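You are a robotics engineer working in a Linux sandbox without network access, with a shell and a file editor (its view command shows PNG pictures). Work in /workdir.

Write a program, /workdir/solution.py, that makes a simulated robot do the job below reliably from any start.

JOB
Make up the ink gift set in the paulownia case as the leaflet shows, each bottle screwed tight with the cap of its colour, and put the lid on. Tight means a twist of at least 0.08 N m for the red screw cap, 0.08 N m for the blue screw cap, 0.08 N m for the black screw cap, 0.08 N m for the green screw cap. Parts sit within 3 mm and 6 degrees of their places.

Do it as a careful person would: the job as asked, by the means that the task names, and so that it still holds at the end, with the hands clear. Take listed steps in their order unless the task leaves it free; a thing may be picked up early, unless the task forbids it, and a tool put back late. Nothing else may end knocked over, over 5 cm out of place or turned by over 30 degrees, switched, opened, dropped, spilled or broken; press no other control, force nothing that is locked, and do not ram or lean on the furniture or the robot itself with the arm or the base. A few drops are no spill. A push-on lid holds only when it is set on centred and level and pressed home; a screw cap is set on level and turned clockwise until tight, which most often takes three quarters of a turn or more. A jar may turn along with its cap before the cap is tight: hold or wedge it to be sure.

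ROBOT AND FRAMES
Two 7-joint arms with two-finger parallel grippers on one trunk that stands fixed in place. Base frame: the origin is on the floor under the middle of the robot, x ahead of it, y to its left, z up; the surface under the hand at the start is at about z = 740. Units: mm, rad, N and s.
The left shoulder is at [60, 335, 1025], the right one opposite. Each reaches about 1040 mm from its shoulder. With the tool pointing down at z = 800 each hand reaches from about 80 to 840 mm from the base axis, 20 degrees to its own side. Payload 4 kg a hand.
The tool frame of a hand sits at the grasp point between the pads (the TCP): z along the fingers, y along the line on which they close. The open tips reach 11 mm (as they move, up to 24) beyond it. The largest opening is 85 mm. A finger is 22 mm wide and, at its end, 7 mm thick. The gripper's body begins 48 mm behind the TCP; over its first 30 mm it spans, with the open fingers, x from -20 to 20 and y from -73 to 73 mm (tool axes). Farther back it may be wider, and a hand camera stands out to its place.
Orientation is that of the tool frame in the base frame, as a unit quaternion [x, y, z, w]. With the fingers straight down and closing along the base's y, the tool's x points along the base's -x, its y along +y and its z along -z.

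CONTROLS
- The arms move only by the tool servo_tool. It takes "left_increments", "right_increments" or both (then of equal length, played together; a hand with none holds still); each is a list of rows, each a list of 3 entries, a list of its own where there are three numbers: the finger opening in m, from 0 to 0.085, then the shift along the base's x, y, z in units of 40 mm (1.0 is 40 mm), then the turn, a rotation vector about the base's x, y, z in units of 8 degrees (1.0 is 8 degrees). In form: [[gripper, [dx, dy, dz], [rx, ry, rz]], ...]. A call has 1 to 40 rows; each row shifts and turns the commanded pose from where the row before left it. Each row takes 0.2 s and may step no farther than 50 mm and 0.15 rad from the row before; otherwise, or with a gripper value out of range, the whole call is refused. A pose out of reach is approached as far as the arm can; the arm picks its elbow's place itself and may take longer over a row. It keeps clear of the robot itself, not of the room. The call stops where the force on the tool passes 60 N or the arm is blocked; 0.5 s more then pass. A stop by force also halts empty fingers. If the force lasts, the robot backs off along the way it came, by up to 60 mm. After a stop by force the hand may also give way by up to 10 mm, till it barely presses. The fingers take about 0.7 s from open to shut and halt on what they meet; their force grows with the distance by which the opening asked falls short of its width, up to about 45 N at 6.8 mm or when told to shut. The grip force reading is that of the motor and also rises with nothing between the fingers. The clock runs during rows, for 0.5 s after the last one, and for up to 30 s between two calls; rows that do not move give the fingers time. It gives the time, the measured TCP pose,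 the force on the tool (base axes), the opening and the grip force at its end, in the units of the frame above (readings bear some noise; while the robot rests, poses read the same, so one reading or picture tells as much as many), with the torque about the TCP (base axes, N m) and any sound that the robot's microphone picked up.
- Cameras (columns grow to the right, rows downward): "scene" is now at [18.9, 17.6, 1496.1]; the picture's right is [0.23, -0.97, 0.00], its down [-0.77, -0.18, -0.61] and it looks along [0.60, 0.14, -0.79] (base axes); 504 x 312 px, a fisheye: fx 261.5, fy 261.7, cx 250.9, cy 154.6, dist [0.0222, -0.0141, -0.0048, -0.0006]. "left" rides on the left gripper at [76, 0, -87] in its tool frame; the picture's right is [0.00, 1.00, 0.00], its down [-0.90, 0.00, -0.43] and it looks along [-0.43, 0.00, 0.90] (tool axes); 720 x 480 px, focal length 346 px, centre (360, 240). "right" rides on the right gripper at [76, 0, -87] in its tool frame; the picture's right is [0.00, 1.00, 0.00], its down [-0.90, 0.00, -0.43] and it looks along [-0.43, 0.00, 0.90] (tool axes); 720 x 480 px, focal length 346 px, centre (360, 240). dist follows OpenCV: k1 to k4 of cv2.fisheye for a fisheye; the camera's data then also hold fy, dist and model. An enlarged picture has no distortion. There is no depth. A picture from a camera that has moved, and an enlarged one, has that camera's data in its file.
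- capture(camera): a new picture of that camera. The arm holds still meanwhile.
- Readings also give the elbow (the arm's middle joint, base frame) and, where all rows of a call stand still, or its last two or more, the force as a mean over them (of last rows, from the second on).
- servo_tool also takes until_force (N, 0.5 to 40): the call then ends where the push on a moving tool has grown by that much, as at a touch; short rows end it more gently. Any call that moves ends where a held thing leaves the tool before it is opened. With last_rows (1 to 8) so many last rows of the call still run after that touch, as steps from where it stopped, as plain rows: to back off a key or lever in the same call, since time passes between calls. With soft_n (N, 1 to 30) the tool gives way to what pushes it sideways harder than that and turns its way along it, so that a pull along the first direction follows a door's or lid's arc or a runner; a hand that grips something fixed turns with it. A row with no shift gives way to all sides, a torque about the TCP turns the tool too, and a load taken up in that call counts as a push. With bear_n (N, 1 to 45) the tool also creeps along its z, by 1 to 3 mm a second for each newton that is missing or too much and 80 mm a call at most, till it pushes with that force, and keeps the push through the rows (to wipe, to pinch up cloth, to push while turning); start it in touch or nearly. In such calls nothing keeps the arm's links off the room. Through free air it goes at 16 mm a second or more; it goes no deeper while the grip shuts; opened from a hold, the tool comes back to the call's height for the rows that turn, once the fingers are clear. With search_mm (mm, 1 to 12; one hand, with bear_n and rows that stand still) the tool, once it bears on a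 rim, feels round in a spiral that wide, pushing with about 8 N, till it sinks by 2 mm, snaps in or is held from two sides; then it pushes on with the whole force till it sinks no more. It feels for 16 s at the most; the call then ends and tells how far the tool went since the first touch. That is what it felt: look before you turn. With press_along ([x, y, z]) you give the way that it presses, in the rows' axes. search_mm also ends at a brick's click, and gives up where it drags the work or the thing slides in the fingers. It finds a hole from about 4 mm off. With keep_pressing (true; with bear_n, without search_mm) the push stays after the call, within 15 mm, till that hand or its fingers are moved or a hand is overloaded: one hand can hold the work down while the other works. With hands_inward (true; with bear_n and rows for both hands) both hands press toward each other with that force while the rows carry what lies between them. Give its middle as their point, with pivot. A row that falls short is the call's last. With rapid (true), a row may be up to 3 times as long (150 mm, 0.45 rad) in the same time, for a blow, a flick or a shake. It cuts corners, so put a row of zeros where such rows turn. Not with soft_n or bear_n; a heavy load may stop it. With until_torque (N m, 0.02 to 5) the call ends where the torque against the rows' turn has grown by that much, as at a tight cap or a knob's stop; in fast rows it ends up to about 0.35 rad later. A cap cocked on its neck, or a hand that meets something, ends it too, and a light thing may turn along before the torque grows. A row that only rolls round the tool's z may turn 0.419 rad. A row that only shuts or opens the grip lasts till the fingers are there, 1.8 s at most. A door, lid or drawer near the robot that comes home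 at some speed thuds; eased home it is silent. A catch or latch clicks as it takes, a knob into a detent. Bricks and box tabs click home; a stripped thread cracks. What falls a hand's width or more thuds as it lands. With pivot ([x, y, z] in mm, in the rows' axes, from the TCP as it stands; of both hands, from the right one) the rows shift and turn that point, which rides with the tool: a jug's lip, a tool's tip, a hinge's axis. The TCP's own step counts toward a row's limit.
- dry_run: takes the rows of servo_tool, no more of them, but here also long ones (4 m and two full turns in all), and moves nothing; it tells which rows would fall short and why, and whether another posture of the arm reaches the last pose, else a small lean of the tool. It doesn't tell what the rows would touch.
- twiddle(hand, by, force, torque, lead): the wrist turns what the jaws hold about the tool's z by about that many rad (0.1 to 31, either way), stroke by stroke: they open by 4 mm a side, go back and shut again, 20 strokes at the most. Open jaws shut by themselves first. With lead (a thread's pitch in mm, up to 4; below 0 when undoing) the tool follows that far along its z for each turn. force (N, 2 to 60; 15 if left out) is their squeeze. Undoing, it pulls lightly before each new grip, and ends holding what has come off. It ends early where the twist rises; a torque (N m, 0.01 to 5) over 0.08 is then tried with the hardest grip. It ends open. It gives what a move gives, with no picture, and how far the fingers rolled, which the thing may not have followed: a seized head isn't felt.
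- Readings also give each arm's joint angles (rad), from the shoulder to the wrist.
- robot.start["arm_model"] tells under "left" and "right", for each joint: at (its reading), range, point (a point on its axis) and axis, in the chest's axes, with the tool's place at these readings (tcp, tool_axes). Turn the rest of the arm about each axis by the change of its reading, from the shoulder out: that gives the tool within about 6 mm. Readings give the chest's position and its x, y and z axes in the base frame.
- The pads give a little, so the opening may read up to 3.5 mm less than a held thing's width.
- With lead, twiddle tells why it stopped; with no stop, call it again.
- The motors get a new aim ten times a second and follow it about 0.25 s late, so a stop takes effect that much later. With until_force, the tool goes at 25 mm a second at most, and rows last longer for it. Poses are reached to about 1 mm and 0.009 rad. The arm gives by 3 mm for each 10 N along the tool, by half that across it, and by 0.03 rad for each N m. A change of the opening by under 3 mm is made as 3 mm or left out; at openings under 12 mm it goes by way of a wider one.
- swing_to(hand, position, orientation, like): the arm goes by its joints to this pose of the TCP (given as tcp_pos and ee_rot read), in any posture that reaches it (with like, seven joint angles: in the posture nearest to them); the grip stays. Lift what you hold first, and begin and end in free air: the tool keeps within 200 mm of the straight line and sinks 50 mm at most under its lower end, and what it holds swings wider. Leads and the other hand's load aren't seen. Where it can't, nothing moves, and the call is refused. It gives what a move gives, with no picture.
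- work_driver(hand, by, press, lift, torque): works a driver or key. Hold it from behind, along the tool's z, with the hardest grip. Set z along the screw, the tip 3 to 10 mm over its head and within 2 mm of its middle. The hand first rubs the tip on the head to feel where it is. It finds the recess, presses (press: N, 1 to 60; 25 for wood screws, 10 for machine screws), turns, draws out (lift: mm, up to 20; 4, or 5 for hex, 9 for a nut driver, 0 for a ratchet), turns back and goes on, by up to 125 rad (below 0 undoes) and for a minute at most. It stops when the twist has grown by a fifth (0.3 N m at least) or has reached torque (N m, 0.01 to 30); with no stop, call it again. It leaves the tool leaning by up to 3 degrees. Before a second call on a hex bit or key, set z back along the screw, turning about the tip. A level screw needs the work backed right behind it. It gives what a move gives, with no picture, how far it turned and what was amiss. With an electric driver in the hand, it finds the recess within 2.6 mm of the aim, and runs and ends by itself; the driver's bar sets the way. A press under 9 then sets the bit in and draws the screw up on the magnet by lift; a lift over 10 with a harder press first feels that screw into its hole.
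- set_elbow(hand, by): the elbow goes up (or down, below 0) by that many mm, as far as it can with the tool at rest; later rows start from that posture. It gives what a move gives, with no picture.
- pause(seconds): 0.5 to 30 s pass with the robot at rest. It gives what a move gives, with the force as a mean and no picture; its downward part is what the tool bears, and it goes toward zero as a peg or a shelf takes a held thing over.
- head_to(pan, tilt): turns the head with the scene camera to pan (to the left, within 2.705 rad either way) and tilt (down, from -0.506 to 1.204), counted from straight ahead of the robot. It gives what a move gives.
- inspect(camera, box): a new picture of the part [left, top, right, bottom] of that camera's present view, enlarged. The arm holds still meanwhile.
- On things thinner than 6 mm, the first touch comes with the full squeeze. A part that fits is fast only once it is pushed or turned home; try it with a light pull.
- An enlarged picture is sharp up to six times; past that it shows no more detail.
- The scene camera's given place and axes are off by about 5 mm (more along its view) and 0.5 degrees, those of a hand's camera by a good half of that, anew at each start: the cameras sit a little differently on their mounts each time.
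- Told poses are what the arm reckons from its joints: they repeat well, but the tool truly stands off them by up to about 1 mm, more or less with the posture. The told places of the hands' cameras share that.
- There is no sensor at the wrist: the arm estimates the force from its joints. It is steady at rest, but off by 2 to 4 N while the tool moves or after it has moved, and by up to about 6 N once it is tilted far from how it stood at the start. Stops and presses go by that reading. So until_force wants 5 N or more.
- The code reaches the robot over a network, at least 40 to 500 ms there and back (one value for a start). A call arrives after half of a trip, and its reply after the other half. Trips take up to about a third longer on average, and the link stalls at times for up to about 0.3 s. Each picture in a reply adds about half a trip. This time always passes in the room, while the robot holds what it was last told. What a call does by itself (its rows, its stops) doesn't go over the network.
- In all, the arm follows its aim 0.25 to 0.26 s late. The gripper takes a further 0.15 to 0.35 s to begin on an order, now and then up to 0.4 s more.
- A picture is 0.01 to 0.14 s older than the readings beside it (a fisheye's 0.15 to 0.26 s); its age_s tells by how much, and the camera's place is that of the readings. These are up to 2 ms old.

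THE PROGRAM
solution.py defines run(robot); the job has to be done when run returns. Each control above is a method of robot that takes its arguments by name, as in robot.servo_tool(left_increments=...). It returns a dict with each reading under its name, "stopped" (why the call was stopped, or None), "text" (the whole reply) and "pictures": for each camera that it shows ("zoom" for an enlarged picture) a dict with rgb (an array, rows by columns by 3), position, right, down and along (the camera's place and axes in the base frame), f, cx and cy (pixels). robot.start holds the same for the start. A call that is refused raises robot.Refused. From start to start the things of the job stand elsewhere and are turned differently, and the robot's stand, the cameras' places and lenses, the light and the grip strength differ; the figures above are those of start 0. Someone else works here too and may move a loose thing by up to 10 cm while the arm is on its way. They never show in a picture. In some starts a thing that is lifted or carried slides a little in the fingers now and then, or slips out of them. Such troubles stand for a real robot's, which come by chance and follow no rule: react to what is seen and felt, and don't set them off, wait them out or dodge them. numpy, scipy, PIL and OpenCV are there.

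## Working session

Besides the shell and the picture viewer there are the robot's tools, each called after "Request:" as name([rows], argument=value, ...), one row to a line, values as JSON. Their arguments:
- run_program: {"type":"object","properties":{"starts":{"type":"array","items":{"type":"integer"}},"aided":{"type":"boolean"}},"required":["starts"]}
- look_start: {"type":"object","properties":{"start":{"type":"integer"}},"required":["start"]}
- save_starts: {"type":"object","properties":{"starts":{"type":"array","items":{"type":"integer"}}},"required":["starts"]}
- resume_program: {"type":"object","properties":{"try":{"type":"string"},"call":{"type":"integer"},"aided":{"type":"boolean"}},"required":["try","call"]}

Start 0 reads:
clock: 0.0
left_tcp_pos: [446.0, 111.3, 1042.5]
left_ee_rot: [0.001, 1.0, -0.001, 0.0]
left_ft_force: [0.0, 0.0, 0.0]
left_wrist_torque: [0.0, 0.0, 0.0]
left_opening: 85.1
left_grasp_force: 0.1
left_joint angles: [0.031, 0.421, -0.728, 1.449, 0.281, 1.377, 2.374]
left_elbow: [228.1, 331.9, 1410.0]
right_tcp_pos: [463.9, -283.0, 1067.5]
right_ee_rot: [0.002, 1.0, 0.001, 0.0]
right_ft_force: [0.0, 0.0, 0.0]
right_wrist_torque: [0.0, 0.0, 0.0]
right_opening: 85.1
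right_grasp_force: 0.0
right_joint angles: [-0.714, 0.583, -1.415, 1.492, 0.574, 1.552, 2.454]
right_elbow: [224.0, -486.0, 1380.1]
chest position: [0.2, 0.0, 1024.8]
chest axes: [[1.0, -0.0002, 0.0], [0.0002, 1.0, 0.0], [0.0, 0.0, 1.0]]
head pan, tilt: [0.23, 0.913]
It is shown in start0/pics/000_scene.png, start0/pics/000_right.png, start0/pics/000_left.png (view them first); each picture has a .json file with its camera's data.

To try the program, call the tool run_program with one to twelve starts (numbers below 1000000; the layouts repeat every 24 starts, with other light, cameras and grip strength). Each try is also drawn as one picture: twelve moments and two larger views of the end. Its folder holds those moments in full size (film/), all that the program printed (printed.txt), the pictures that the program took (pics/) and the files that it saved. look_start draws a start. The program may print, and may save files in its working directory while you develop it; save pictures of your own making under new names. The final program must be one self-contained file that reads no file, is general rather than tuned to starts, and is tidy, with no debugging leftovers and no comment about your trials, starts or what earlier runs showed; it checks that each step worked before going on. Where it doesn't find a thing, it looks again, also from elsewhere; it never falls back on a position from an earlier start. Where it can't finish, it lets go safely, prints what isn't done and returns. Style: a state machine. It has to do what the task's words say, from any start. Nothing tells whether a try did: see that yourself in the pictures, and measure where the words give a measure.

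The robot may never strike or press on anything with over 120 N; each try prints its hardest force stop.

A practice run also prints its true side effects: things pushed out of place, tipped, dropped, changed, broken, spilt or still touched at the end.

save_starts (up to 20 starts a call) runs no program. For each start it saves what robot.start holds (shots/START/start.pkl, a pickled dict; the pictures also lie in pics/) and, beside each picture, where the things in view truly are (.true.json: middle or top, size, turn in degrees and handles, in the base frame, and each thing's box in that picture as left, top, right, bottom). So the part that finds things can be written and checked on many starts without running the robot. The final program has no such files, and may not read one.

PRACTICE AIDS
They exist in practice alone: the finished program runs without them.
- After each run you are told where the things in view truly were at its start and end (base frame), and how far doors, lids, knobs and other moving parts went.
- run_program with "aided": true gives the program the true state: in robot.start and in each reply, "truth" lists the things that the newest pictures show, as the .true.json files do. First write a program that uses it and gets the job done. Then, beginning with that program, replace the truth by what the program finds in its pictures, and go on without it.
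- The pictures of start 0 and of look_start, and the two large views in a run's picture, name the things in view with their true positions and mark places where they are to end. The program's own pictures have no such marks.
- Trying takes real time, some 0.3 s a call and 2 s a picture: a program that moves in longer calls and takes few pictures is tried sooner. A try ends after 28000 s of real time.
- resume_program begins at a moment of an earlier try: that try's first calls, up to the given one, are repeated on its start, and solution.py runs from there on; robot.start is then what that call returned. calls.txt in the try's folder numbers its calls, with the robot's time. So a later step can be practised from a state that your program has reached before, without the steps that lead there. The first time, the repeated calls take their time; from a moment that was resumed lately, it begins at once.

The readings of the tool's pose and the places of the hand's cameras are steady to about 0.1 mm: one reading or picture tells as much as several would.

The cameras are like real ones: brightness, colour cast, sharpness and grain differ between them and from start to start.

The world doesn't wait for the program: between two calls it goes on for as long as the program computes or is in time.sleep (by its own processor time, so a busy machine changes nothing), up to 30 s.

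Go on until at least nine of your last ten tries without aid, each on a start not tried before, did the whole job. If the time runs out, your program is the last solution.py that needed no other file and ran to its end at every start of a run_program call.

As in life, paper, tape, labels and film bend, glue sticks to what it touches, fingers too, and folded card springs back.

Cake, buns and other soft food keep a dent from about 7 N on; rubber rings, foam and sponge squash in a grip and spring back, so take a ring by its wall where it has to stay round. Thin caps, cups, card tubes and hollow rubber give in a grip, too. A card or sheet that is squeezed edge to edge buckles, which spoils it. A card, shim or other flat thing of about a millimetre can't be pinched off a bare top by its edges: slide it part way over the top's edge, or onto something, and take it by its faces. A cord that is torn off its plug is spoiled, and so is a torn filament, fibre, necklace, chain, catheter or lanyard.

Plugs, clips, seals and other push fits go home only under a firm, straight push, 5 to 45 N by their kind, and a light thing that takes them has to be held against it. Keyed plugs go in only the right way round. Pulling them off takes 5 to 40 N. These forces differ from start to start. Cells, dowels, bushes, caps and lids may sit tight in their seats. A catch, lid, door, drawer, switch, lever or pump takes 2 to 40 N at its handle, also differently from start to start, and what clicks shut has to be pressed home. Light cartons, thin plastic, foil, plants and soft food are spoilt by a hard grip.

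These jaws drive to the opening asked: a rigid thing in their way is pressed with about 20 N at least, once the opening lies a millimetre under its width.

```bash
cd /workdir; ls -laR . | head -50; cat start0/pics/*.json; nproc; free -g; python3 -c "import cv2, numpy, scipy; print(cv2.__version__, numpy.__version__, scipy.__version__)"
```

```text
.:
total 16
drwxr-xr-x  4 agent agent 4096 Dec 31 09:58 .
drwxr-xr-x 22 root  root  4096 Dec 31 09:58 ..
drwxr-xr-x  2 agent agent 4096 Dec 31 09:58 pics
drwxr-xr-x  3 agent agent 4096 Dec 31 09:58 start0

./pics:
total 8
drwxr-xr-x 2 agent agent 4096 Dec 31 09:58 .
drwxr-xr-x 4 agent agent 4096 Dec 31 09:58 ..

./start0:
total 12
drwxr-xr-x 3 agent agent 4096 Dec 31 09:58 .
drwxr-xr-x 4 agent agent 4096 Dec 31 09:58 ..
drwxr-xr-x 2 agent agent 4096 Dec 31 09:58 pics

./start0/pics:
total 1236
drwxr-xr-x 2 agent agent   4096 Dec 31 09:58 .
drwxr-xr-x 3 agent agent   4096 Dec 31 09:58 ..
-rw-r--r-- 1 agent agent    195 Jan  1  1970 000_left.json
-rw-r--r-- 1 agent agent 475963 Jan  1  1970 000_left.png
-rw-r--r-- 1 agent agent    194 Jan  1  1970 000_right.json
-rw-r--r-- 1 agent agent 520346 Jan  1  1970 000_right.png
-rw-r--r-- 1 agent agent    272 Jan  1  1970 000_scene.json
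-rw-r--r-- 1 agent agent 238790 Jan  1  1970 000_scene.png
{"position": [369.4, 110.7, 1128.6], "right": [0.0017, 1.0, -0.0024], "down": [0.9025, -0.0004, 0.4308], "along": [0.4308, -0.0029, -0.9025], "f": 346.0, "cx": 360.0, "cy": 240.0, "age_s": 0.021}{"position": [387.3, -283.0, 1154.3], "right": [0.0042, 1.0, 0.0007], "down": [0.9029, -0.004, 0.4299], "along": [0.4299, -0.0011, -0.9029], "f": 346.0, "cx": 360.0, "cy": 240.0, "age_s": 0.049}{"position": [18.9, 17.6, 1496.1], "right": [0.2278, -0.9737, 0.0], "down": [-0.7704, -0.1802, -0.6115], "along": [0.5954, 0.1393, -0.7912], "f": 261.5, "cx": 250.9, "cy": 154.6, "fy": 261.7, "dist": [0.0222, -0.0141, -0.0048, -0.0006], "model": "fisheye", "age_s": 0.158}2
               total        used        free      shared  buff/cache   available
Mem:               3           0           3           0           0           3
Swap:              0           0           0
4.12.0 2.3.5 1.16.1
```

View /workdir/start0/pics/000_scene.png

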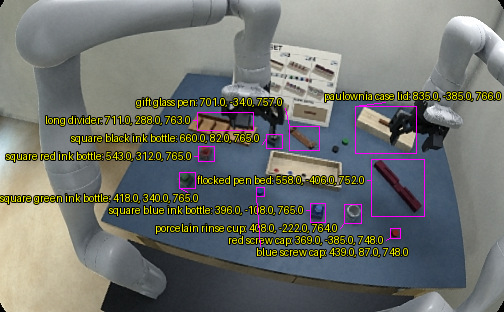

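View /workdir/start0/pics/000_left.png

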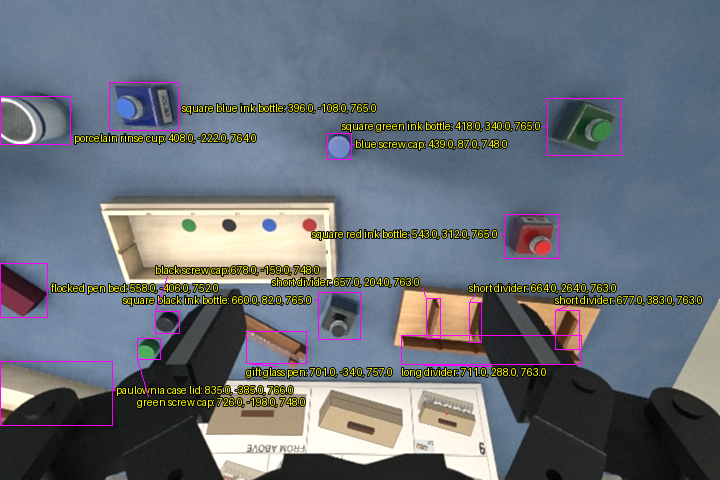

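View /workdir/start0/pics/000_right.png

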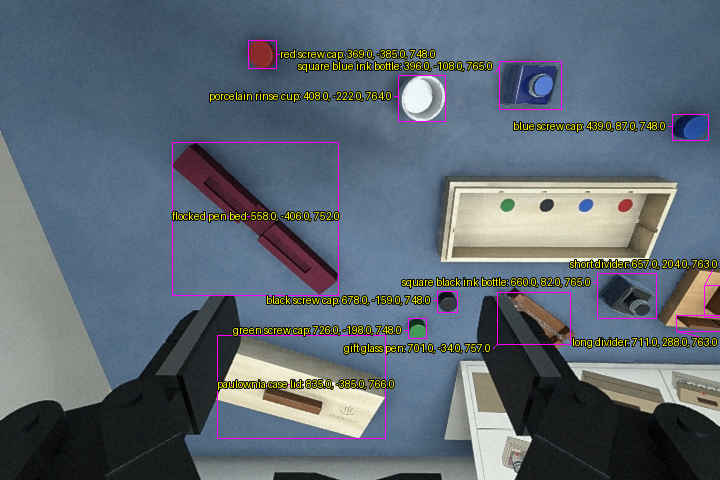

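Request:
save_starts(starts=[0,1,2,3,4,5,6,7,8,9,10,11,12,13,14,15,16,17,18,19])

```text
shots/0: start.pkl, pics/000_scene.true.json, pics/000_right.true.json, pics/000_left.true.json
shots/1: start.pkl, pics/000_scene.true.json, pics/000_right.true.json, pics/000_left.true.json
shots/2: start.pkl, pics/000_scene.true.json, pics/000_right.true.json, pics/000_left.true.json
shots/3: start.pkl, pics/000_scene.true.json, pics/000_right.true.json, pics/000_left.true.json
shots/4: start.pkl, pics/000_scene.true.json, pics/000_right.true.json, pics/000_left.true.json
shots/5: start.pkl, pics/000_scene.true.json, pics/000_right.true.json, pics/000_left.true.json
shots/6: start.pkl, pics/000_scene.true.json, pics/000_right.true.json, pics/000_left.true.json
shots/7: start.pkl, pics/000_scene.true.json, pics/000_right.true.json, pics/000_left.true.json
shots/8: start.pkl, pics/000_scene.true.json, pics/000_right.true.json, pics/000_left.true.json
shots/9: start.pkl, pics/000_scene.true.json, pics/000_right.true.json, pics/000_left.true.json
shots/10: start.pkl, pics/000_scene.true.json, pics/000_right.true.json, pics/000_left.true.json
shots/11: start.pkl, pics/000_scene.true.json, pics/000_right.true.json, pics/000_left.true.json
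shots/12: start.pkl, pics/000_scene.true.json, pics/000_right.true.json, pics/000_left.true.json
shots/13: start.pkl, pics/000_scene.true.json, pics/000_right.true.json, pics/000_left.true.json
shots/14: start.pkl, pics/000_scene.true.json, pics/000_right.true.json, pics/000_left.true.json
shots/15: start.pkl, pics/000_scene.true.json, pics/000_right.true.json, pics/000_left.true.json
shots/16: start.pkl, pics/000_scene.true.json, pics/000_right.true.json, pics/000_left.true.json
shots/17: start.pkl, pics/000_scene.true.json, pics/000_right.true.json, pics/000_left.true.json
shots/18: start.pkl, pics/000_scene.true.json, pics/000_right.true.json, pics/000_left.true.json
shots/19: start.pkl, pics/000_scene.true.json, pics/000_right.true.json, pics/000_left.true.json
```

Request:
look_start(start=1)

```text
clock: 0.0
left_tcp_pos: [440.4, 134.2, 1071.3]
left_ee_rot: [-0.002, 1.0, 0.0, 0.0]
left_ft_force: [0.0, 0.0, 0.0]
left_wrist_torque: [0.0, 0.0, 0.0]
left_opening: 85.1
left_grasp_force: 0.1
left_joint angles: [-0.037, 0.37, -0.747, 1.424, 0.25, 1.445, 2.429]
left_elbow: [208.0, 342.0, 1419.1]
right_tcp_pos: [500.3, -212.7, 1019.6]
right_ee_rot: [0.001, 1.0, 0.0, 0.0]
right_ft_force: [0.0, 0.0, 0.0]
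right_wrist_torque: [0.0, 0.0, 0.0]
right_opening: 85.1
right_grasp_force: 0.0
right_joint angles: [-0.297, 0.522, -0.901, 1.457, 0.41, 1.361, 2.517]
right_elbow: [254.1, -398.0, 1392.0]
chest position: [-0.1, -0.0, 1024.7]
chest axes: [[1.0, -0.0002, 0.0], [0.0002, 1.0, 0.0], [0.0, 0.0, 1.0]]
head pan, tilt: [-0.04, 0.922]
pictures: runs/002_start1/pics/000_scene.png, runs/002_start1/pics/000_right.png, runs/002_start1/pics/000_left.png
```

```bash
cd /workdir; ls -R shots/0 runs; for c in scene left right; do echo $c; cat shots/0/pics/000_$c.true.json; echo; done; python3 -c "
import pickle
d=pickle.load(open('shots/0/start.pkl','rb'))
for k,v in d.items():
    if k=='pictures':
        for c,p in v.items(): print(c,{a:(b if a!='rgb' else b.shape) for a,b in p.items()})
    else: print(k,':',v)
"
```

```text
runs:
002_start1

runs/002_start1:
pics

runs/002_start1/pics:
000_left.json
000_left.png
000_right.json
000_right.png
000_scene.json
000_scene.png

shots/0:
pics
start.pkl

shots/0/pics:
000_left.json
000_left.png
000_left.true.json
000_right.json
000_right.png
000_right.true.json
000_scene.json
000_scene.png
000_scene.true.json
scene
{"time_s": 0.0, "things": [{"name": "long divider", "centre": [711.0, 288.0, 763.0], "size": [244.0, 5.0, 30.0], "yaw": -97.0, "tilt": 0, "foot_top_z": [748.0, 778.0], "box": [197, 112, 253, 130]}, {"name": "short divider", "centre": [677.0, 383.0, 763.0], "size": [48.0, 5.0, 30.0], "yaw": -7.0, "tilt": 0, "foot_top_z": [748.0, 778.0]}, {"name": "short divider", "centre": [664.0, 264.0, 763.0], "size": [48.0, 5.0, 30.0], "yaw": -7.0, "tilt": 0, "foot_top_z": [748.0, 778.0]}, {"name": "short divider", "centre": [657.0, 204.0, 763.0], "size": [48.0, 5.0, 30.0], "yaw": -7.0, "tilt": 0, "foot_top_z": [748.0, 778.0]}, {"name": "square red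 ink bottle", "centre": [543.0, 312.0, 765.0], "size": [43.0, 43.0, 51.0], "yaw": -92.0, "tilt": 0, "foot_top_z": [740.0, 791.0], "box": [198, 146, 214, 161]}, {"name": "square blue ink bottle", "centre": [396.0, -108.0, 765.0], "size": [43.0, 43.0, 51.0], "yaw": 178.0, "tilt": 0, "foot_top_z": [740.0, 791.0], "box": [310, 203, 325, 222]}, {"name": "square black ink bottle", "centre": [660.0, 82.0, 765.0], "size": [43.0, 43.0, 51.0], "yaw": 67.0, "tilt": 0, "foot_top_z": [740.0, 791.0], "box": [266, 134, 282, 148]}, {"name": "square green ink bottle", "centre": [418.0, 340.0, 765.0], "size": [43.0, 43.0, 51.0], "yaw": -108.0, "tilt": 0, "foot_top_z": [740.0, 791.0], "box": [179, 172, 195, 188]}, {"name": "porcelain rinse cup", "centre": [408.0, -222.0, 764.0], "size": [42.0, 41.0, 48.0], "yaw": 169.0, "tilt": 0, "foot_top_z": [740.0, 788.0], "box": [344, 204, 361, 223]}, {"name": "flocked pen bed", "centre": [558.0, -406.0, 752.0], "size": [238.0, 33.0, 24.0], "yaw": -138.0, "tilt": 0, "foot_top_z": [740.0, 764.0], "box": [371, 159, 424, 216]}, {"name": "gift glass pen", "centre": [701.0, -34.0, 757.0], "size": [10.0, 10.0, 158.0], "yaw": -127.0, "tilt": 88, "foot_top_z": [749.0, 764.0], "box": [289, 126, 319, 150]}, {"name": "paulownia case lid", "centre": [835.0, -385.0, 766.0], "size": [260.0, 104.0, 52.0], "yaw": 68.0, "tilt": 0, "foot_top_z": [740.0, 792.0], "box": [355, 106, 416, 153]}, {"name": "red screw cap", "centre": [369.0, -385.0, 748.0], "size": [25.0, 25.0, 16.0], "yaw": -126.0, "tilt": 0, "foot_top_z": [740.0, 756.0], "box": [390, 228, 400, 238]}, {"name": "blue screw cap", "centre": [439.0, 87.0, 748.0], "size": [25.0, 25.0, 16.0], "yaw": -161.0, "tilt": 0, "foot_top_z": [740.0, 756.0], "box": [256, 187, 264, 196]}, {"name": "black screw cap", "centre":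 [678.0, -159.0, 748.0], "size": [25.0, 25.0, 16.0], "yaw": 72.0, "tilt": 0, "foot_top_z": [740.0, 756.0]}, {"name": "green screw cap", "centre": [726.0, -198.0, 748.0], "size": [25.0, 25.0, 16.0], "yaw": -172.0, "tilt": 0, "foot_top_z": [740.0, 756.0]}]}
left
{"time_s": 0.0, "things": [{"name": "long divider", "centre": [711.0, 288.0, 763.0], "size": [244.0, 5.0, 30.0], "yaw": -97.0, "tilt": 0, "foot_top_z": [748.0, 778.0], "box": [401, 335, 581, 364]}, {"name": "short divider", "centre": [677.0, 383.0, 763.0], "size": [48.0, 5.0, 30.0], "yaw": -7.0, "tilt": 0, "foot_top_z": [748.0, 778.0], "box": [555, 310, 579, 349]}, {"name": "short divider", "centre": [664.0, 264.0, 763.0], "size": [48.0, 5.0, 30.0], "yaw": -7.0, "tilt": 0, "foot_top_z": [748.0, 778.0], "box": [469, 302, 481, 342]}, {"name": "short divider", "centre": [657.0, 204.0, 763.0], "size": [48.0, 5.0, 30.0], "yaw": -7.0, "tilt": 0, "foot_top_z": [748.0, 778.0], "box": [426, 298, 440, 338]}, {"name": "square red ink bottle", "centre": [543.0, 312.0, 765.0], "size": [43.0, 43.0, 51.0], "yaw": -92.0, "tilt": 0, "foot_top_z": [740.0, 791.0], "box": [504, 214, 559, 258]}, {"name": "square blue ink bottle", "centre": [396.0, -108.0, 765.0], "size": [43.0, 43.0, 51.0], "yaw": 178.0, "tilt": 0, "foot_top_z": [740.0, 791.0], "box": [109, 82, 178, 130]}, {"name": "square black ink bottle", "centre": [660.0, 82.0, 765.0], "size": [43.0, 43.0, 51.0], "yaw": 67.0, "tilt": 0, "foot_top_z": [740.0, 791.0], "box": [318, 292, 360, 339]}, {"name": "square green ink bottle", "centre": [418.0, 340.0, 765.0], "size": [43.0, 43.0, 51.0], "yaw": -108.0, "tilt": 0, "foot_top_z": [740.0, 791.0], "box": [547, 98, 621, 155]}, {"name": "porcelain rinse cup", "centre": [408.0, -222.0, 764.0], "size": [42.0, 41.0, 48.0], "yaw": 169.0, "tilt":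 0, "foot_top_z": [740.0, 788.0], "box": [0, 96, 70, 144]}, {"name": "flocked pen bed", "centre": [558.0, -406.0, 752.0], "size": [238.0, 33.0, 24.0], "yaw": -138.0, "tilt": 0, "foot_top_z": [740.0, 764.0], "box": [0, 263, 47, 317]}, {"name": "gift glass pen", "centre": [701.0, -34.0, 757.0], "size": [10.0, 10.0, 158.0], "yaw": -127.0, "tilt": 88, "foot_top_z": [749.0, 764.0], "box": [246, 331, 306, 363]}, {"name": "paulownia case lid", "centre": [835.0, -385.0, 766.0], "size": [260.0, 104.0, 52.0], "yaw": 68.0, "tilt": 0, "foot_top_z": [740.0, 792.0], "box": [0, 361, 112, 425]}, {"name": "red screw cap", "centre": [369.0, -385.0, 748.0], "size": [25.0, 25.0, 16.0], "yaw": -126.0, "tilt": 0, "foot_top_z": [740.0, 756.0]}, {"name": "blue screw cap", "centre": [439.0, 87.0, 748.0], "size": [25.0, 25.0, 16.0], "yaw": -161.0, "tilt": 0, "foot_top_z": [740.0, 756.0], "box": [327, 133, 351, 159]}, {"name": "black screw cap", "centre": [678.0, -159.0, 748.0], "size": [25.0, 25.0, 16.0], "yaw": 72.0, "tilt": 0, "foot_top_z": [740.0, 756.0], "box": [155, 311, 179, 333]}, {"name": "green screw cap", "centre": [726.0, -198.0, 748.0], "size": [25.0, 25.0, 16.0], "yaw": -172.0, "tilt": 0, "foot_top_z": [740.0, 756.0], "box": [137, 338, 160, 359]}]}
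right
{"time_s": 0.0, "things": [{"name": "long divider", "centre": [711.0, 288.0, 763.0], "size": [244.0, 5.0, 30.0], "yaw": -97.0, "tilt": 0, "foot_top_z": [748.0, 778.0], "box": [676, 315, 720, 331]}, {"name": "short divider", "centre": [677.0, 383.0, 763.0], "size": [48.0, 5.0, 30.0], "yaw": -7.0, "tilt": 0, "foot_top_z": [748.0, 778.0]}, {"name": "short divider", "centre": [664.0, 264.0, 763.0], "size": [48.0, 5.0, 30.0], "yaw": -7.0, "tilt": 0, "foot_top_z": [748.0, 778.0]}, {"name": "short divider", "centre": [657.0, 204.0, 763.0], "size": [48.0, 5.0, 30.0], "yaw": -7.0, "tilt": 0, "foot_top_z": [748.0, 778.0], "box": [704, 285, 720, 317]}, {"name": "square red ink bottle", "centre": [543.0, 312.0, 765.0], "size": [43.0, 43.0, 51.0], "yaw": -92.0, "tilt": 0, "foot_top_z": [740.0, 791.0]}, {"name": "square blue ink bottle", "centre": [396.0, -108.0, 765.0], "size": [43.0, 43.0, 51.0], "yaw": 178.0, "tilt": 0, "foot_top_z": [740.0, 791.0], "box": [499, 61, 561, 109]}, {"name": "square black ink bottle", "centre": [660.0, 82.0, 765.0], "size": [43.0, 43.0, 51.0], "yaw": 67.0, "tilt": 0, "foot_top_z": [740.0, 791.0], "box": [597, 273, 656, 318]}, {"name": "square green ink bottle", "centre": [418.0, 340.0, 765.0], "size": [43.0, 43.0, 51.0], "yaw": -108.0, "tilt": 0, "foot_top_z": [740.0, 791.0]}, {"name": "porcelain rinse cup", "centre": [408.0, -222.0, 764.0], "size": [42.0, 41.0, 48.0], "yaw": 169.0, "tilt": 0, "foot_top_z": [740.0, 788.0], "box": [398, 75, 445, 121]}, {"name": "flocked pen bed", "centre": [558.0, -406.0, 752.0], "size": [238.0, 33.0, 24.0], "yaw": -138.0, "tilt": 0, "foot_top_z": [740.0, 764.0], "box": [172, 142, 338, 295]}, {"name": "gift glass pen", "centre": [701.0, -34.0, 757.0], "size": [10.0, 10.0, 158.0], "yaw": -127.0, "tilt": 88, "foot_top_z":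 [749.0, 764.0], "box": [497, 292, 570, 344]}, {"name": "paulownia case lid", "centre": [835.0, -385.0, 766.0], "size": [260.0, 104.0, 52.0], "yaw": 68.0, "tilt": 0, "foot_top_z": [740.0, 792.0], "box": [217, 335, 385, 438]}, {"name": "red screw cap", "centre": [369.0, -385.0, 748.0], "size": [25.0, 25.0, 16.0], "yaw": -126.0, "tilt": 0, "foot_top_z": [740.0, 756.0], "box": [248, 40, 276, 68]}, {"name": "blue screw cap", "centre": [439.0, 87.0, 748.0], "size": [25.0, 25.0, 16.0], "yaw": -161.0, "tilt": 0, "foot_top_z": [740.0, 756.0], "box": [672, 114, 708, 140]}, {"name": "black screw cap", "centre": [678.0, -159.0, 748.0], "size": [25.0, 25.0, 16.0], "yaw": 72.0, "tilt": 0, "foot_top_z": [740.0, 756.0], "box": [437, 291, 457, 312]}, {"name": "green screw cap", "centre": [726.0, -198.0, 748.0], "size": [25.0, 25.0, 16.0], "yaw": -172.0, "tilt": 0, "foot_top_z": [740.0, 756.0], "box": [408, 318, 426, 338]}]}
stopped : None
text : clock: 0.0
left_tcp_pos: [446.0, 111.3, 1042.5]
left_ee_rot: [0.001, 1.0, -0.001, 0.0]
left_ft_force: [0.0, 0.0, 0.0]
left_wrist_torque: [0.0, 0.0, 0.0]
left_opening: 85.1
left_grasp_force: 0.1
left_joint angles: [0.031, 0.421, -0.728, 1.449, 0.281, 1.377, 2.374]
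left_elbow: [228.1, 331.9, 1410.0]
right_tcp_pos: [463.9, -283.0, 1067.5]
right_ee_rot: [0.002, 1.0, 0.001, 0.0]
right_ft_force: [0.0, 0.0, 0.0]
right_wrist_torque: [0.0, 0.0, 0.0]
right_opening: 85.1
right_grasp_force: 0.0
right_joint angles: [-0.714, 0.583, -1.415, 1.492, 0.574, 1.552, 2.454]
right_elbow: [224.0, -486.0, 1380.1]
chest position: [0.2, 0.0, 1024.8]
chest axes: [[1.0, -0.0002, 0.0], [0.0002, 1.0, 0.0], [0.0, 0.0, 1.0]]
head pan, tilt: [0.23, 0.913]
clock : 0.0
left_tcp_pos : [446.0, 111.3, 1042.5]
left_ee_rot : [0.001, 1.0, -0.001, 0.0]
left_ft_force : [0.0, 0.0, 0.0]
left_wrist_torque : [0.0, 0.0, 0.0]
left_opening : 85.1
left_grasp_force : 0.1
left_joint angles : [0.031, 0.421, -0.728, 1.449, 0.281, 1.377, 2.374]
left_elbow : [228.1, 331.9, 1410.0]
right_tcp_pos : [463.9, -283.0, 1067.5]
right_ee_rot : [0.002, 1.0, 0.001, 0.0]
right_ft_force : [0.0, 0.0, 0.0]
right_wrist_torque : [0.0, 0.0, 0.0]
right_opening : 85.1
right_grasp_force : 0.0
right_joint angles : [-0.714, 0.583, -1.415, 1.492, 0.574, 1.552, 2.454]
right_elbow : [224.0, -486.0, 1380.1]
chest position : [0.2, 0.0, 1024.8]
chest axes : [[1.0, -0.0002, 0.0], [0.0002, 1.0, 0.0], [0.0, 0.0, 1.0]]
head pan, tilt : [0.23, 0.913]
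scene {'position': array([  18.9,   17.6, 1496.1]), 'right': array([ 0.2278, -0.9737,  0.    ]), 'down': array([-0.7704, -0.1802, -0.6115]), 'along': array([ 0.5954,  0.1393, -0.7912]), 'f': 261.5, 'cx': 250.9, 'cy': 154.6, 'fy': 261.7, 'dist': array([ 0.0222, -0.0141, -0.0048, -0.0006]), 'model': 'fisheye', 'age_s': 0.158, 'rgb': (312, 504, 3)}
right {'position': array([ 387.3, -283. , 1154.3]), 'right': array([4.2e-03, 1.0e+00, 7.0e-04]), 'down': array([ 0.9029, -0.004 ,  0.4299]), 'along': array([ 0.4299, -0.0011, -0.9029]), 'f': 346.0, 'cx': 360.0, 'cy': 240.0, 'age_s': 0.049, 'rgb': (480, 720, 3)}
left {'position': array([ 369.4,  110.7, 1128.6]), 'right': array([ 0.0017,  1.    , -0.0024]), 'down': array([ 9.025e-01, -4.000e-04,  4.308e-01]), 'along': array([ 0.4308, -0.0029, -0.9025]), 'f': 346.0, 'cx': 360.0, 'cy': 240.0, 'age_s': 0.021, 'rgb': (480, 720, 3)}
arm_model : {'left': {'at': [0.03159, 0.4215, -0.72833, 1.4481, 0.2803, 1.37637, 2.37312], 'range': [[-3.05433, 3.05433], [-2.19911, 2.19911], [-3.05433, 3.05433], [0.03491, 2.53073], [-3.05433, 3.05433], [-2.04204, 2.04204], [-3.05433, 3.05433]], 'point': [[60.0, 330.0, -128.4], [60.2, 335.4, 0.0], [146.4, 339.0, 192.0], [228.4, 331.7, 385.7], [371.3, 184.6, 347.5], [445.8, 112.1, 327.2], [445.8, 111.7, 159.8]], 'axis': [[0.0, 0.0, -1.0], [0.0316, 0.9995, 0.0], [0.4089, -0.0129, 0.9125], [0.6306, 0.7267, -0.2723], [0.7047, -0.6832, -0.1914], [0.696, 0.7181, -0.0008], [0.0008, -0.0019, -1.0]], 'slides': [False, False, False, False, False, False, False], 'tcp': [445.9, 111.4, 17.7], 'tool_axes': [[-1.0, 0.0013, -0.0008], [0.0013, 1.0, -0.0019], [0.0008, -0.0019, -1.0]]}, 'right': {'at': [-0.71419, 0.58277, -1.41546, 1.49226, 0.57369, 1.5509, 2.45358], 'range': [[-3.05433, 3.05433], [-2.19911, 2.19911], [-3.05433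, 3.05433], [0.03491, 2.53073], [-3.05433, 3.05433], [-2.04204, 2.04204], [-3.05433, 3.05433]], 'point': [[60.0, -330.0, -128.4], [56.5, -334.1, 0.0], [139.8, -414.7, 175.7], [224.0, -486.3, 354.8], [382.1, -350.5, 354.2], [464.1, -283.4, 352.2], [463.9, -283.1, 184.7]], 'axis': [[0.0, 0.0, 1.0], [0.6549, 0.7557, 0.0], [-0.4159, 0.3604, -0.835], [-0.5221, 0.6571, 0.5437], [-0.775, -0.6317, 0.0194], [-0.6318, 0.7751, 0.0013], [0.0005, -0.0013, 1.0]], 'slides': [False, False, False, False, False, False, False], 'tcp': [463.9, -282.9, 42.7], 'tool_axes': [[-1.0, 0.0041, 0.0005], [0.0041, 1.0, 0.0013], [-0.0005, 0.0013, -1.0]]}}
```

Request:
save_starts(starts=[20,21,22,23,24,25,26,27,28,29,30,31,32,33,34,35,36,37,38,39])

```text
shots/20: start.pkl, pics/000_scene.true.json, pics/000_right.true.json, pics/000_left.true.json
shots/21: start.pkl, pics/000_scene.true.json, pics/000_right.true.json, pics/000_left.true.json
shots/22: start.pkl, pics/000_scene.true.json, pics/000_right.true.json, pics/000_left.true.json
shots/23: start.pkl, pics/000_scene.true.json, pics/000_right.true.json, pics/000_left.true.json
shots/24: start.pkl, pics/000_scene.true.json, pics/000_right.true.json, pics/000_left.true.json
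shots/25: start.pkl, pics/000_scene.true.json, pics/000_right.true.json, pics/000_left.true.json
shots/26: start.pkl, pics/000_scene.true.json, pics/000_right.true.json, pics/000_left.true.json
shots/27: start.pkl, pics/000_scene.true.json, pics/000_right.true.json, pics/000_left.true.json
shots/28: start.pkl, pics/000_scene.true.json, pics/000_right.true.json, pics/000_left.true.json
shots/29: start.pkl, pics/000_scene.true.json, pics/000_right.true.json, pics/000_left.true.json
shots/30: start.pkl, pics/000_scene.true.json, pics/000_right.true.json, pics/000_left.true.json
shots/31: start.pkl, pics/000_scene.true.json, pics/000_right.true.json, pics/000_left.true.json
shots/32: start.pkl, pics/000_scene.true.json, pics/000_right.true.json, pics/000_left.true.json
shots/33: start.pkl, pics/000_scene.true.json, pics/000_right.true.json, pics/000_left.true.json
shots/34: start.pkl, pics/000_scene.true.json, pics/000_right.true.json, pics/000_left.true.json
shots/35: start.pkl, pics/000_scene.true.json, pics/000_right.true.json, pics/000_left.true.json
shots/36: start.pkl, pics/000_scene.true.json, pics/000_right.true.json, pics/000_left.true.json
shots/37: start.pkl, pics/000_scene.true.json, pics/000_right.true.json, pics/000_left.true.json
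shots/38: start.pkl, pics/000_scene.true.json, pics/000_right.true.json, pics/000_left.true.json
shots/39: start.pkl, pics/000_scene.true.json, pics/000_right.true.json, pics/000_left.true.json
```

```bash
cd /workdir; mkdir -p dev view; cat > dev/montage0.py <<'E'
import pickle, numpy as np, cv2, json
for g in range(4):
    ims=[]
    for s in range(g*6,g*6+6):
        d=pickle.load(open(f'shots/{s}/start.pkl','rb'))
        im=cv2.resize(d['pictures']['scene']['rgb'][:, :, ::-1],None,fx=1.8,fy=1.8,interpolation=cv2.INTER_CUBIC)
        cv2.putText(im,str(s),(20,40),0,1,(0,0,255),2)
        ims.append(im)
    cv2.imwrite(f'view/scenes{g}.png',np.vstack([np.hstack(ims[i:i+2]) for i in (0,2,4)]))
for s in range(26):
    T={}
    for c in ('scene','left','right'):
        for t in json.load(open(f'shots/{s}/pics/000_{c}.true.json'))['things']:
            T[(t['name'],tuple(t['centre']))]=t
    print(s,len(T))
    if s<4 or s in (24,):
      for k,t in T.items(): print('   ',{a:b for a,b in t.items() if a!='box'})
E
python3 dev/montage0.py
```

```text
0 16
    {'name': 'long divider', 'centre': [711.0, 288.0, 763.0], 'size': [244.0, 5.0, 30.0], 'yaw': -97.0, 'tilt': 0, 'foot_top_z': [748.0, 778.0]}
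    {'name': 'short divider', 'centre': [677.0, 383.0, 763.0], 'size': [48.0, 5.0, 30.0], 'yaw': -7.0, 'tilt': 0, 'foot_top_z': [748.0, 778.0]}
    {'name': 'short divider', 'centre': [664.0, 264.0, 763.0], 'size': [48.0, 5.0, 30.0], 'yaw': -7.0, 'tilt': 0, 'foot_top_z': [748.0, 778.0]}
    {'name': 'short divider', 'centre': [657.0, 204.0, 763.0], 'size': [48.0, 5.0, 30.0], 'yaw': -7.0, 'tilt': 0, 'foot_top_z': [748.0, 778.0]}
    {'name': 'square red ink bottle', 'centre': [543.0, 312.0, 765.0], 'size': [43.0, 43.0, 51.0], 'yaw': -92.0, 'tilt': 0, 'foot_top_z': [740.0, 791.0]}
    {'name': 'square blue ink bottle', 'centre': [396.0, -108.0, 765.0], 'size': [43.0, 43.0, 51.0], 'yaw': 178.0, 'tilt': 0, 'foot_top_z': [740.0, 791.0]}
    {'name': 'square black ink bottle', 'centre': [660.0, 82.0, 765.0], 'size': [43.0, 43.0, 51.0], 'yaw': 67.0, 'tilt': 0, 'foot_top_z': [740.0, 791.0]}
    {'name': 'square green ink bottle', 'centre': [418.0, 340.0, 765.0], 'size': [43.0, 43.0, 51.0], 'yaw': -108.0, 'tilt': 0, 'foot_top_z': [740.0, 791.0]}
    {'name': 'porcelain rinse cup', 'centre': [408.0, -222.0, 764.0], 'size': [42.0, 41.0, 48.0], 'yaw': 169.0, 'tilt': 0, 'foot_top_z': [740.0, 788.0]}
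    {'name': 'flocked pen bed', 'centre': [558.0, -406.0, 752.0], 'size': [238.0, 33.0, 24.0], 'yaw': -138.0, 'tilt': 0, 'foot_top_z': [740.0, 764.0]}
    {'name': 'gift glass pen', 'centre': [701.0, -34.0, 757.0], 'size': [10.0, 10.0, 158.0], 'yaw': -127.0, 'tilt': 88, 'foot_top_z': [749.0, 764.0]}
    {'name': 'paulownia case lid', 'centre': [835.0, -385.0, 766.0], 'size': [260.0, 104.0, 52.0], 'yaw': 68.0, 'tilt': 0, 'foot_top_z': [740.0, 792.0]}
    {'name': 'red screw cap', 'centre': [369.0, -385.0, 748.0], 'size': [25.0, 25.0, 16.0], 'yaw': -126.0, 'tilt': 0, 'foot_top_z': [740.0, 756.0]}
    {'name': 'blue screw cap', 'centre': [439.0, 87.0, 748.0], 'size': [25.0, 25.0, 16.0], 'yaw': -161.0, 'tilt': 0, 'foot_top_z': [740.0, 756.0]}
    {'name': 'black screw cap', 'centre': [678.0, -159.0, 748.0], 'size': [25.0, 25.0, 16.0], 'yaw': 72.0, 'tilt': 0, 'foot_top_z': [740.0, 756.0]}
    {'name': 'green screw cap', 'centre': [726.0, -198.0, 748.0], 'size': [25.0, 25.0, 16.0], 'yaw': -172.0, 'tilt': 0, 'foot_top_z': [740.0, 756.0]}
1 16
    {'name': 'long divider', 'centre': [728.0, 176.0, 763.0], 'size': [244.0, 5.0, 30.0], 'yaw': -92.0, 'tilt': 0, 'foot_top_z': [748.0, 778.0]}
    {'name': 'short divider', 'centre': [687.0, 268.0, 763.0], 'size': [48.0, 5.0, 30.0], 'yaw': -2.0, 'tilt': 0, 'foot_top_z': [748.0, 778.0]}
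    {'name': 'short divider', 'centre': [685.0, 208.0, 763.0], 'size': [48.0, 5.0, 30.0], 'yaw': -2.0, 'tilt': 0, 'foot_top_z': [748.0, 778.0]}
    {'name': 'short divider', 'centre': [683.0, 148.0, 763.0], 'size': [48.0, 5.0, 30.0], 'yaw': -2.0, 'tilt': 0, 'foot_top_z': [748.0, 778.0]}
    {'name': 'short divider', 'centre': [682.0, 88.0, 763.0], 'size': [48.0, 5.0, 30.0], 'yaw': -2.0, 'tilt': 0, 'foot_top_z': [748.0, 778.0]}
    {'name': 'square red ink bottle', 'centre': [509.0, 182.0, 765.0], 'size': [43.0, 43.0, 51.0], 'yaw': 111.0, 'tilt': 0, 'foot_top_z': [740.0, 791.0]}
    {'name': 'square blue ink bottle', 'centre': [573.0, 325.0, 765.0], 'size': [43.0, 43.0, 51.0], 'yaw': 19.0, 'tilt': 0, 'foot_top_z': [740.0, 791.0]}
    {'name': 'square black ink bottle', 'centre': [433.0, 422.0, 765.0], 'size': [43.0, 43.0, 51.0], 'yaw': -115.0, 'tilt': 0, 'foot_top_z': [740.0, 791.0]}
    {'name': 'square green ink bottle', 'centre': [692.0, 401.0, 765.0], 'size': [43.0, 43.0, 51.0], 'yaw': 130.0, 'tilt': 0, 'foot_top_z': [740.0, 791.0]}
    {'name': 'porcelain rinse cup', 'centre': [369.0, -119.0, 764.0], 'size': [42.0, 41.0, 48.0], 'yaw': -15.0, 'tilt': 0, 'foot_top_z': [740.0, 788.0]}
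    {'name': 'flocked pen bed', 'centre': [581.0, -364.0, 752.0], 'size': [238.0, 33.0, 24.0], 'yaw': -88.0, 'tilt': 0, 'foot_top_z': [740.0, 764.0]}
    {'name': 'gift glass pen', 'centre': [680.0, -150.0, 757.0], 'size': [10.0, 10.0, 158.0], 'yaw': -79.0, 'tilt': 88, 'foot_top_z': [749.0, 764.0]}
    {'name': 'paulownia case lid', 'centre': [728.0, -389.0, 766.0], 'size': [260.0, 104.0, 52.0], 'yaw': -70.0, 'tilt': 0, 'foot_top_z': [740.0, 792.0]}
    {'name': 'red screw cap', 'centre': [428.0, -61.0, 748.0], 'size': [25.0, 25.0, 16.0], 'yaw': -61.0, 'tilt': 0, 'foot_top_z': [740.0, 756.0]}
    {'name': 'blue screw cap', 'centre': [465.0, -275.0, 748.0], 'size': [25.0, 25.0, 16.0], 'yaw': -73.0, 'tilt': 0, 'foot_top_z': [740.0, 756.0]}
    {'name': 'black screw cap', 'centre': [474.0, -418.0, 748.0], 'size': [25.0, 25.0, 16.0], 'yaw': 140.0, 'tilt': 0, 'foot_top_z': [740.0, 756.0]}
2 16
    {'name': 'long divider', 'centre': [683.0, 353.0, 763.0], 'size': [244.0, 5.0, 30.0], 'yaw': -82.0, 'tilt': 0, 'foot_top_z': [748.0, 778.0]}
    {'name': 'short divider', 'centre': [627.0, 436.0, 763.0], 'size': [48.0, 5.0, 30.0], 'yaw': 8.0, 'tilt': 0, 'foot_top_z': [748.0, 778.0]}
    {'name': 'short divider', 'centre': [635.0, 376.0, 763.0], 'size': [48.0, 5.0, 30.0], 'yaw': 8.0, 'tilt': 0, 'foot_top_z': [748.0, 778.0]}
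    {'name': 'short divider', 'centre': [644.0, 317.0, 763.0], 'size': [48.0, 5.0, 30.0], 'yaw': 8.0, 'tilt': 0, 'foot_top_z': [748.0, 778.0]}
    {'name': 'short divider', 'centre': [652.0, 257.0, 763.0], 'size': [48.0, 5.0, 30.0], 'yaw': 8.0, 'tilt': 0, 'foot_top_z': [748.0, 778.0]}
    {'name': 'square red ink bottle', 'centre': [420.0, -70.0, 765.0], 'size': [43.0, 43.0, 51.0], 'yaw': 100.0, 'tilt': 0, 'foot_top_z': [740.0, 791.0]}
    {'name': 'square blue ink bottle', 'centre': [422.0, 357.0, 765.0], 'size': [43.0, 43.0, 51.0], 'yaw': 86.0, 'tilt': 0, 'foot_top_z': [740.0, 791.0]}
    {'name': 'square black ink bottle', 'centre': [513.0, 544.0, 765.0], 'size': [43.0, 43.0, 51.0], 'yaw': -130.0, 'tilt': 0, 'foot_top_z': [740.0, 791.0]}
    {'name': 'square green ink bottle', 'centre': [525.0, 421.0, 765.0], 'size': [43.0, 43.0, 51.0], 'yaw': -3.0, 'tilt': 0, 'foot_top_z': [740.0, 791.0]}
    {'name': 'porcelain rinse cup', 'centre': [748.0, -45.0, 764.0], 'size': [42.0, 41.0, 48.0], 'yaw': 109.0, 'tilt': 0, 'foot_top_z': [740.0, 788.0]}
    {'name': 'flocked pen bed', 'centre': [432.0, -192.0, 752.0], 'size': [238.0, 33.0, 24.0], 'yaw': 165.0, 'tilt': 0, 'foot_top_z': [740.0, 764.0]}
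    {'name': 'gift glass pen', 'centre': [696.0, 86.0, 757.0], 'size': [10.0, 10.0, 158.0], 'yaw': -96.0, 'tilt': 88, 'foot_top_z': [749.0, 764.0]}
    {'name': 'paulownia case lid', 'centre': [770.0, -347.0, 766.0], 'size': [260.0, 104.0, 52.0], 'yaw': -16.0, 'tilt': 0, 'foot_top_z': [740.0, 792.0]}
    {'name': 'red screw cap', 'centre': [381.0, -363.0, 748.0], 'size': [25.0, 25.0, 16.0], 'yaw': -21.0, 'tilt': 0, 'foot_top_z': [740.0, 756.0]}
    {'name': 'blue screw cap', 'centre': [599.0, -121.0, 748.0], 'size': [25.0, 25.0, 16.0], 'yaw': -126.0, 'tilt': 0, 'foot_top_z': [740.0, 756.0]}
    {'name': 'black screw cap', 'centre': [423.0, -273.0, 748.0], 'size': [25.0, 25.0, 16.0], 'yaw': 47.0, 'tilt': 0, 'foot_top_z': [740.0, 756.0]}
3 16
    {'name': 'long divider', 'centre': [801.0, 239.0, 763.0], 'size': [244.0, 5.0, 30.0], 'yaw': -96.0, 'tilt': 0, 'foot_top_z': [748.0, 778.0]}
    {'name': 'short divider', 'centre': [766.0, 333.0, 763.0], 'size': [48.0, 5.0, 30.0], 'yaw': -6.0, 'tilt': 0, 'foot_top_z': [748.0, 778.0]}
    {'name': 'short divider', 'centre': [760.0, 274.0, 763.0], 'size': [48.0, 5.0, 30.0], 'yaw': -6.0, 'tilt': 0, 'foot_top_z': [748.0, 778.0]}
    {'name': 'short divider', 'centre': [754.0, 214.0, 763.0], 'size': [48.0, 5.0, 30.0], 'yaw': -6.0, 'tilt': 0, 'foot_top_z': [748.0, 778.0]}
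    {'name': 'short divider', 'centre': [748.0, 154.0, 763.0], 'size': [48.0, 5.0, 30.0], 'yaw': -6.0, 'tilt': 0, 'foot_top_z': [748.0, 778.0]}
    {'name': 'square red ink bottle', 'centre': [403.0, 37.0, 765.0], 'size': [43.0, 43.0, 51.0], 'yaw': 176.0, 'tilt': 0, 'foot_top_z': [740.0, 791.0]}
    {'name': 'square blue ink bottle', 'centre': [555.0, 184.0, 765.0], 'size': [43.0, 43.0, 51.0], 'yaw': 93.0, 'tilt': 0, 'foot_top_z': [740.0, 791.0]}
    {'name': 'square black ink bottle', 'centre': [467.0, 437.0, 765.0], 'size': [43.0, 43.0, 51.0], 'yaw': 165.0, 'tilt': 0, 'foot_top_z': [740.0, 791.0]}
    {'name': 'square green ink bottle', 'centre': [663.0, 166.0, 765.0], 'size': [43.0, 43.0, 51.0], 'yaw': 16.0, 'tilt': 0, 'foot_top_z': [740.0, 791.0]}
    {'name': 'porcelain rinse cup', 'centre': [606.0, -339.0, 764.0], 'size': [42.0, 41.0, 48.0], 'yaw': -6.0, 'tilt': 0, 'foot_top_z': [740.0, 788.0]}
    {'name': 'flocked pen bed', 'centre': [546.0, -518.0, 752.0], 'size': [238.0, 33.0, 24.0], 'yaw': 156.0, 'tilt': 0, 'foot_top_z': [740.0, 764.0]}
    {'name': 'gift glass pen', 'centre': [723.0, 10.0, 757.0], 'size': [10.0, 10.0, 158.0], 'yaw': -95.0, 'tilt': 88, 'foot_top_z': [749.0, 764.0]}
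    {'name': 'paulownia case lid', 'centre': [762.0, -345.0, 766.0], 'size': [260.0, 104.0, 52.0], 'yaw': 95.0, 'tilt': 0, 'foot_top_z': [740.0, 792.0]}
    {'name': 'red screw cap', 'centre': [461.0, 11.0, 748.0], 'size': [25.0, 25.0, 16.0], 'yaw': -52.0, 'tilt': 0, 'foot_top_z': [740.0, 756.0]}
    {'name': 'blue screw cap', 'centre': [482.0, -115.0, 748.0], 'size': [25.0, 25.0, 16.0], 'yaw': -21.0, 'tilt': 0, 'foot_top_z': [740.0, 756.0]}
    {'name': 'black screw cap', 'centre': [479.0, -284.0, 748.0], 'size': [25.0, 25.0, 16.0], 'yaw': -118.0, 'tilt': 0, 'foot_top_z': [740.0, 756.0]}
4 16
5 16
6 16
7 16
8 16
9 16
10 16
11 16
12 16
13 16
14 16
15 16
16 16
17 16
18 16
19 16
20 16
21 16
22 16
23 16
24 16
    {'name': 'long divider', 'centre': [711.0, 288.0, 763.0], 'size': [244.0, 5.0, 30.0], 'yaw': -97.0, 'tilt': 0, 'foot_top_z': [748.0, 778.0]}
    {'name': 'short divider', 'centre': [677.0, 383.0, 763.0], 'size': [48.0, 5.0, 30.0], 'yaw': -7.0, 'tilt': 0, 'foot_top_z': [748.0, 778.0]}
    {'name': 'short divider', 'centre': [670.0, 323.0, 763.0], 'size': [48.0, 5.0, 30.0], 'yaw': -7.0, 'tilt': 0, 'foot_top_z': [748.0, 778.0]}
    {'name': 'short divider', 'centre': [664.0, 264.0, 763.0], 'size': [48.0, 5.0, 30.0], 'yaw': -7.0, 'tilt': 0, 'foot_top_z': [748.0, 778.0]}
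    {'name': 'short divider', 'centre': [657.0, 204.0, 763.0], 'size': [48.0, 5.0, 30.0], 'yaw': -7.0, 'tilt': 0, 'foot_top_z': [748.0, 778.0]}
    {'name': 'square red ink bottle', 'centre': [543.0, 312.0, 765.0], 'size': [43.0, 43.0, 51.0], 'yaw': -92.0, 'tilt': 0, 'foot_top_z': [740.0, 791.0]}
    {'name': 'square blue ink bottle', 'centre': [396.0, -108.0, 765.0], 'size': [43.0, 43.0, 51.0], 'yaw': 178.0, 'tilt': 0, 'foot_top_z': [740.0, 791.0]}
    {'name': 'square black ink bottle', 'centre': [660.0, 82.0, 765.0], 'size': [43.0, 43.0, 51.0], 'yaw': 67.0, 'tilt': 0, 'foot_top_z': [740.0, 791.0]}
    {'name': 'square green ink bottle', 'centre': [418.0, 340.0, 765.0], 'size': [43.0, 43.0, 51.0], 'yaw': -108.0, 'tilt': 0, 'foot_top_z': [740.0, 791.0]}
    {'name': 'porcelain rinse cup', 'centre': [408.0, -222.0, 764.0], 'size': [42.0, 41.0, 48.0], 'yaw': 169.0, 'tilt': 0, 'foot_top_z': [740.0, 788.0]}
    {'name': 'flocked pen bed', 'centre': [558.0, -406.0, 752.0], 'size': [238.0, 33.0, 24.0], 'yaw': -138.0, 'tilt': 0, 'foot_top_z': [740.0, 764.0]}
    {'name': 'gift glass pen', 'centre': [701.0, -34.0, 757.0], 'size': [10.0, 10.0, 158.0], 'yaw': -127.0, 'tilt': 88, 'foot_top_z': [749.0, 764.0]}
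    {'name': 'paulownia case lid', 'centre': [835.0, -385.0, 766.0], 'size': [260.0, 104.0, 52.0], 'yaw': 68.0, 'tilt': 0, 'foot_top_z': [740.0, 792.0]}
    {'name': 'red screw cap', 'centre': [369.0, -385.0, 748.0], 'size': [25.0, 25.0, 16.0], 'yaw': -126.0, 'tilt': 0, 'foot_top_z': [740.0, 756.0]}
    {'name': 'blue screw cap', 'centre': [439.0, 87.0, 748.0], 'size': [25.0, 25.0, 16.0], 'yaw': -161.0, 'tilt': 0, 'foot_top_z': [740.0, 756.0]}
    {'name': 'black screw cap', 'centre': [678.0, -159.0, 748.0], 'size': [25.0, 25.0, 16.0], 'yaw': 72.0, 'tilt': 0, 'foot_top_z': [740.0, 756.0]}
25 16
```

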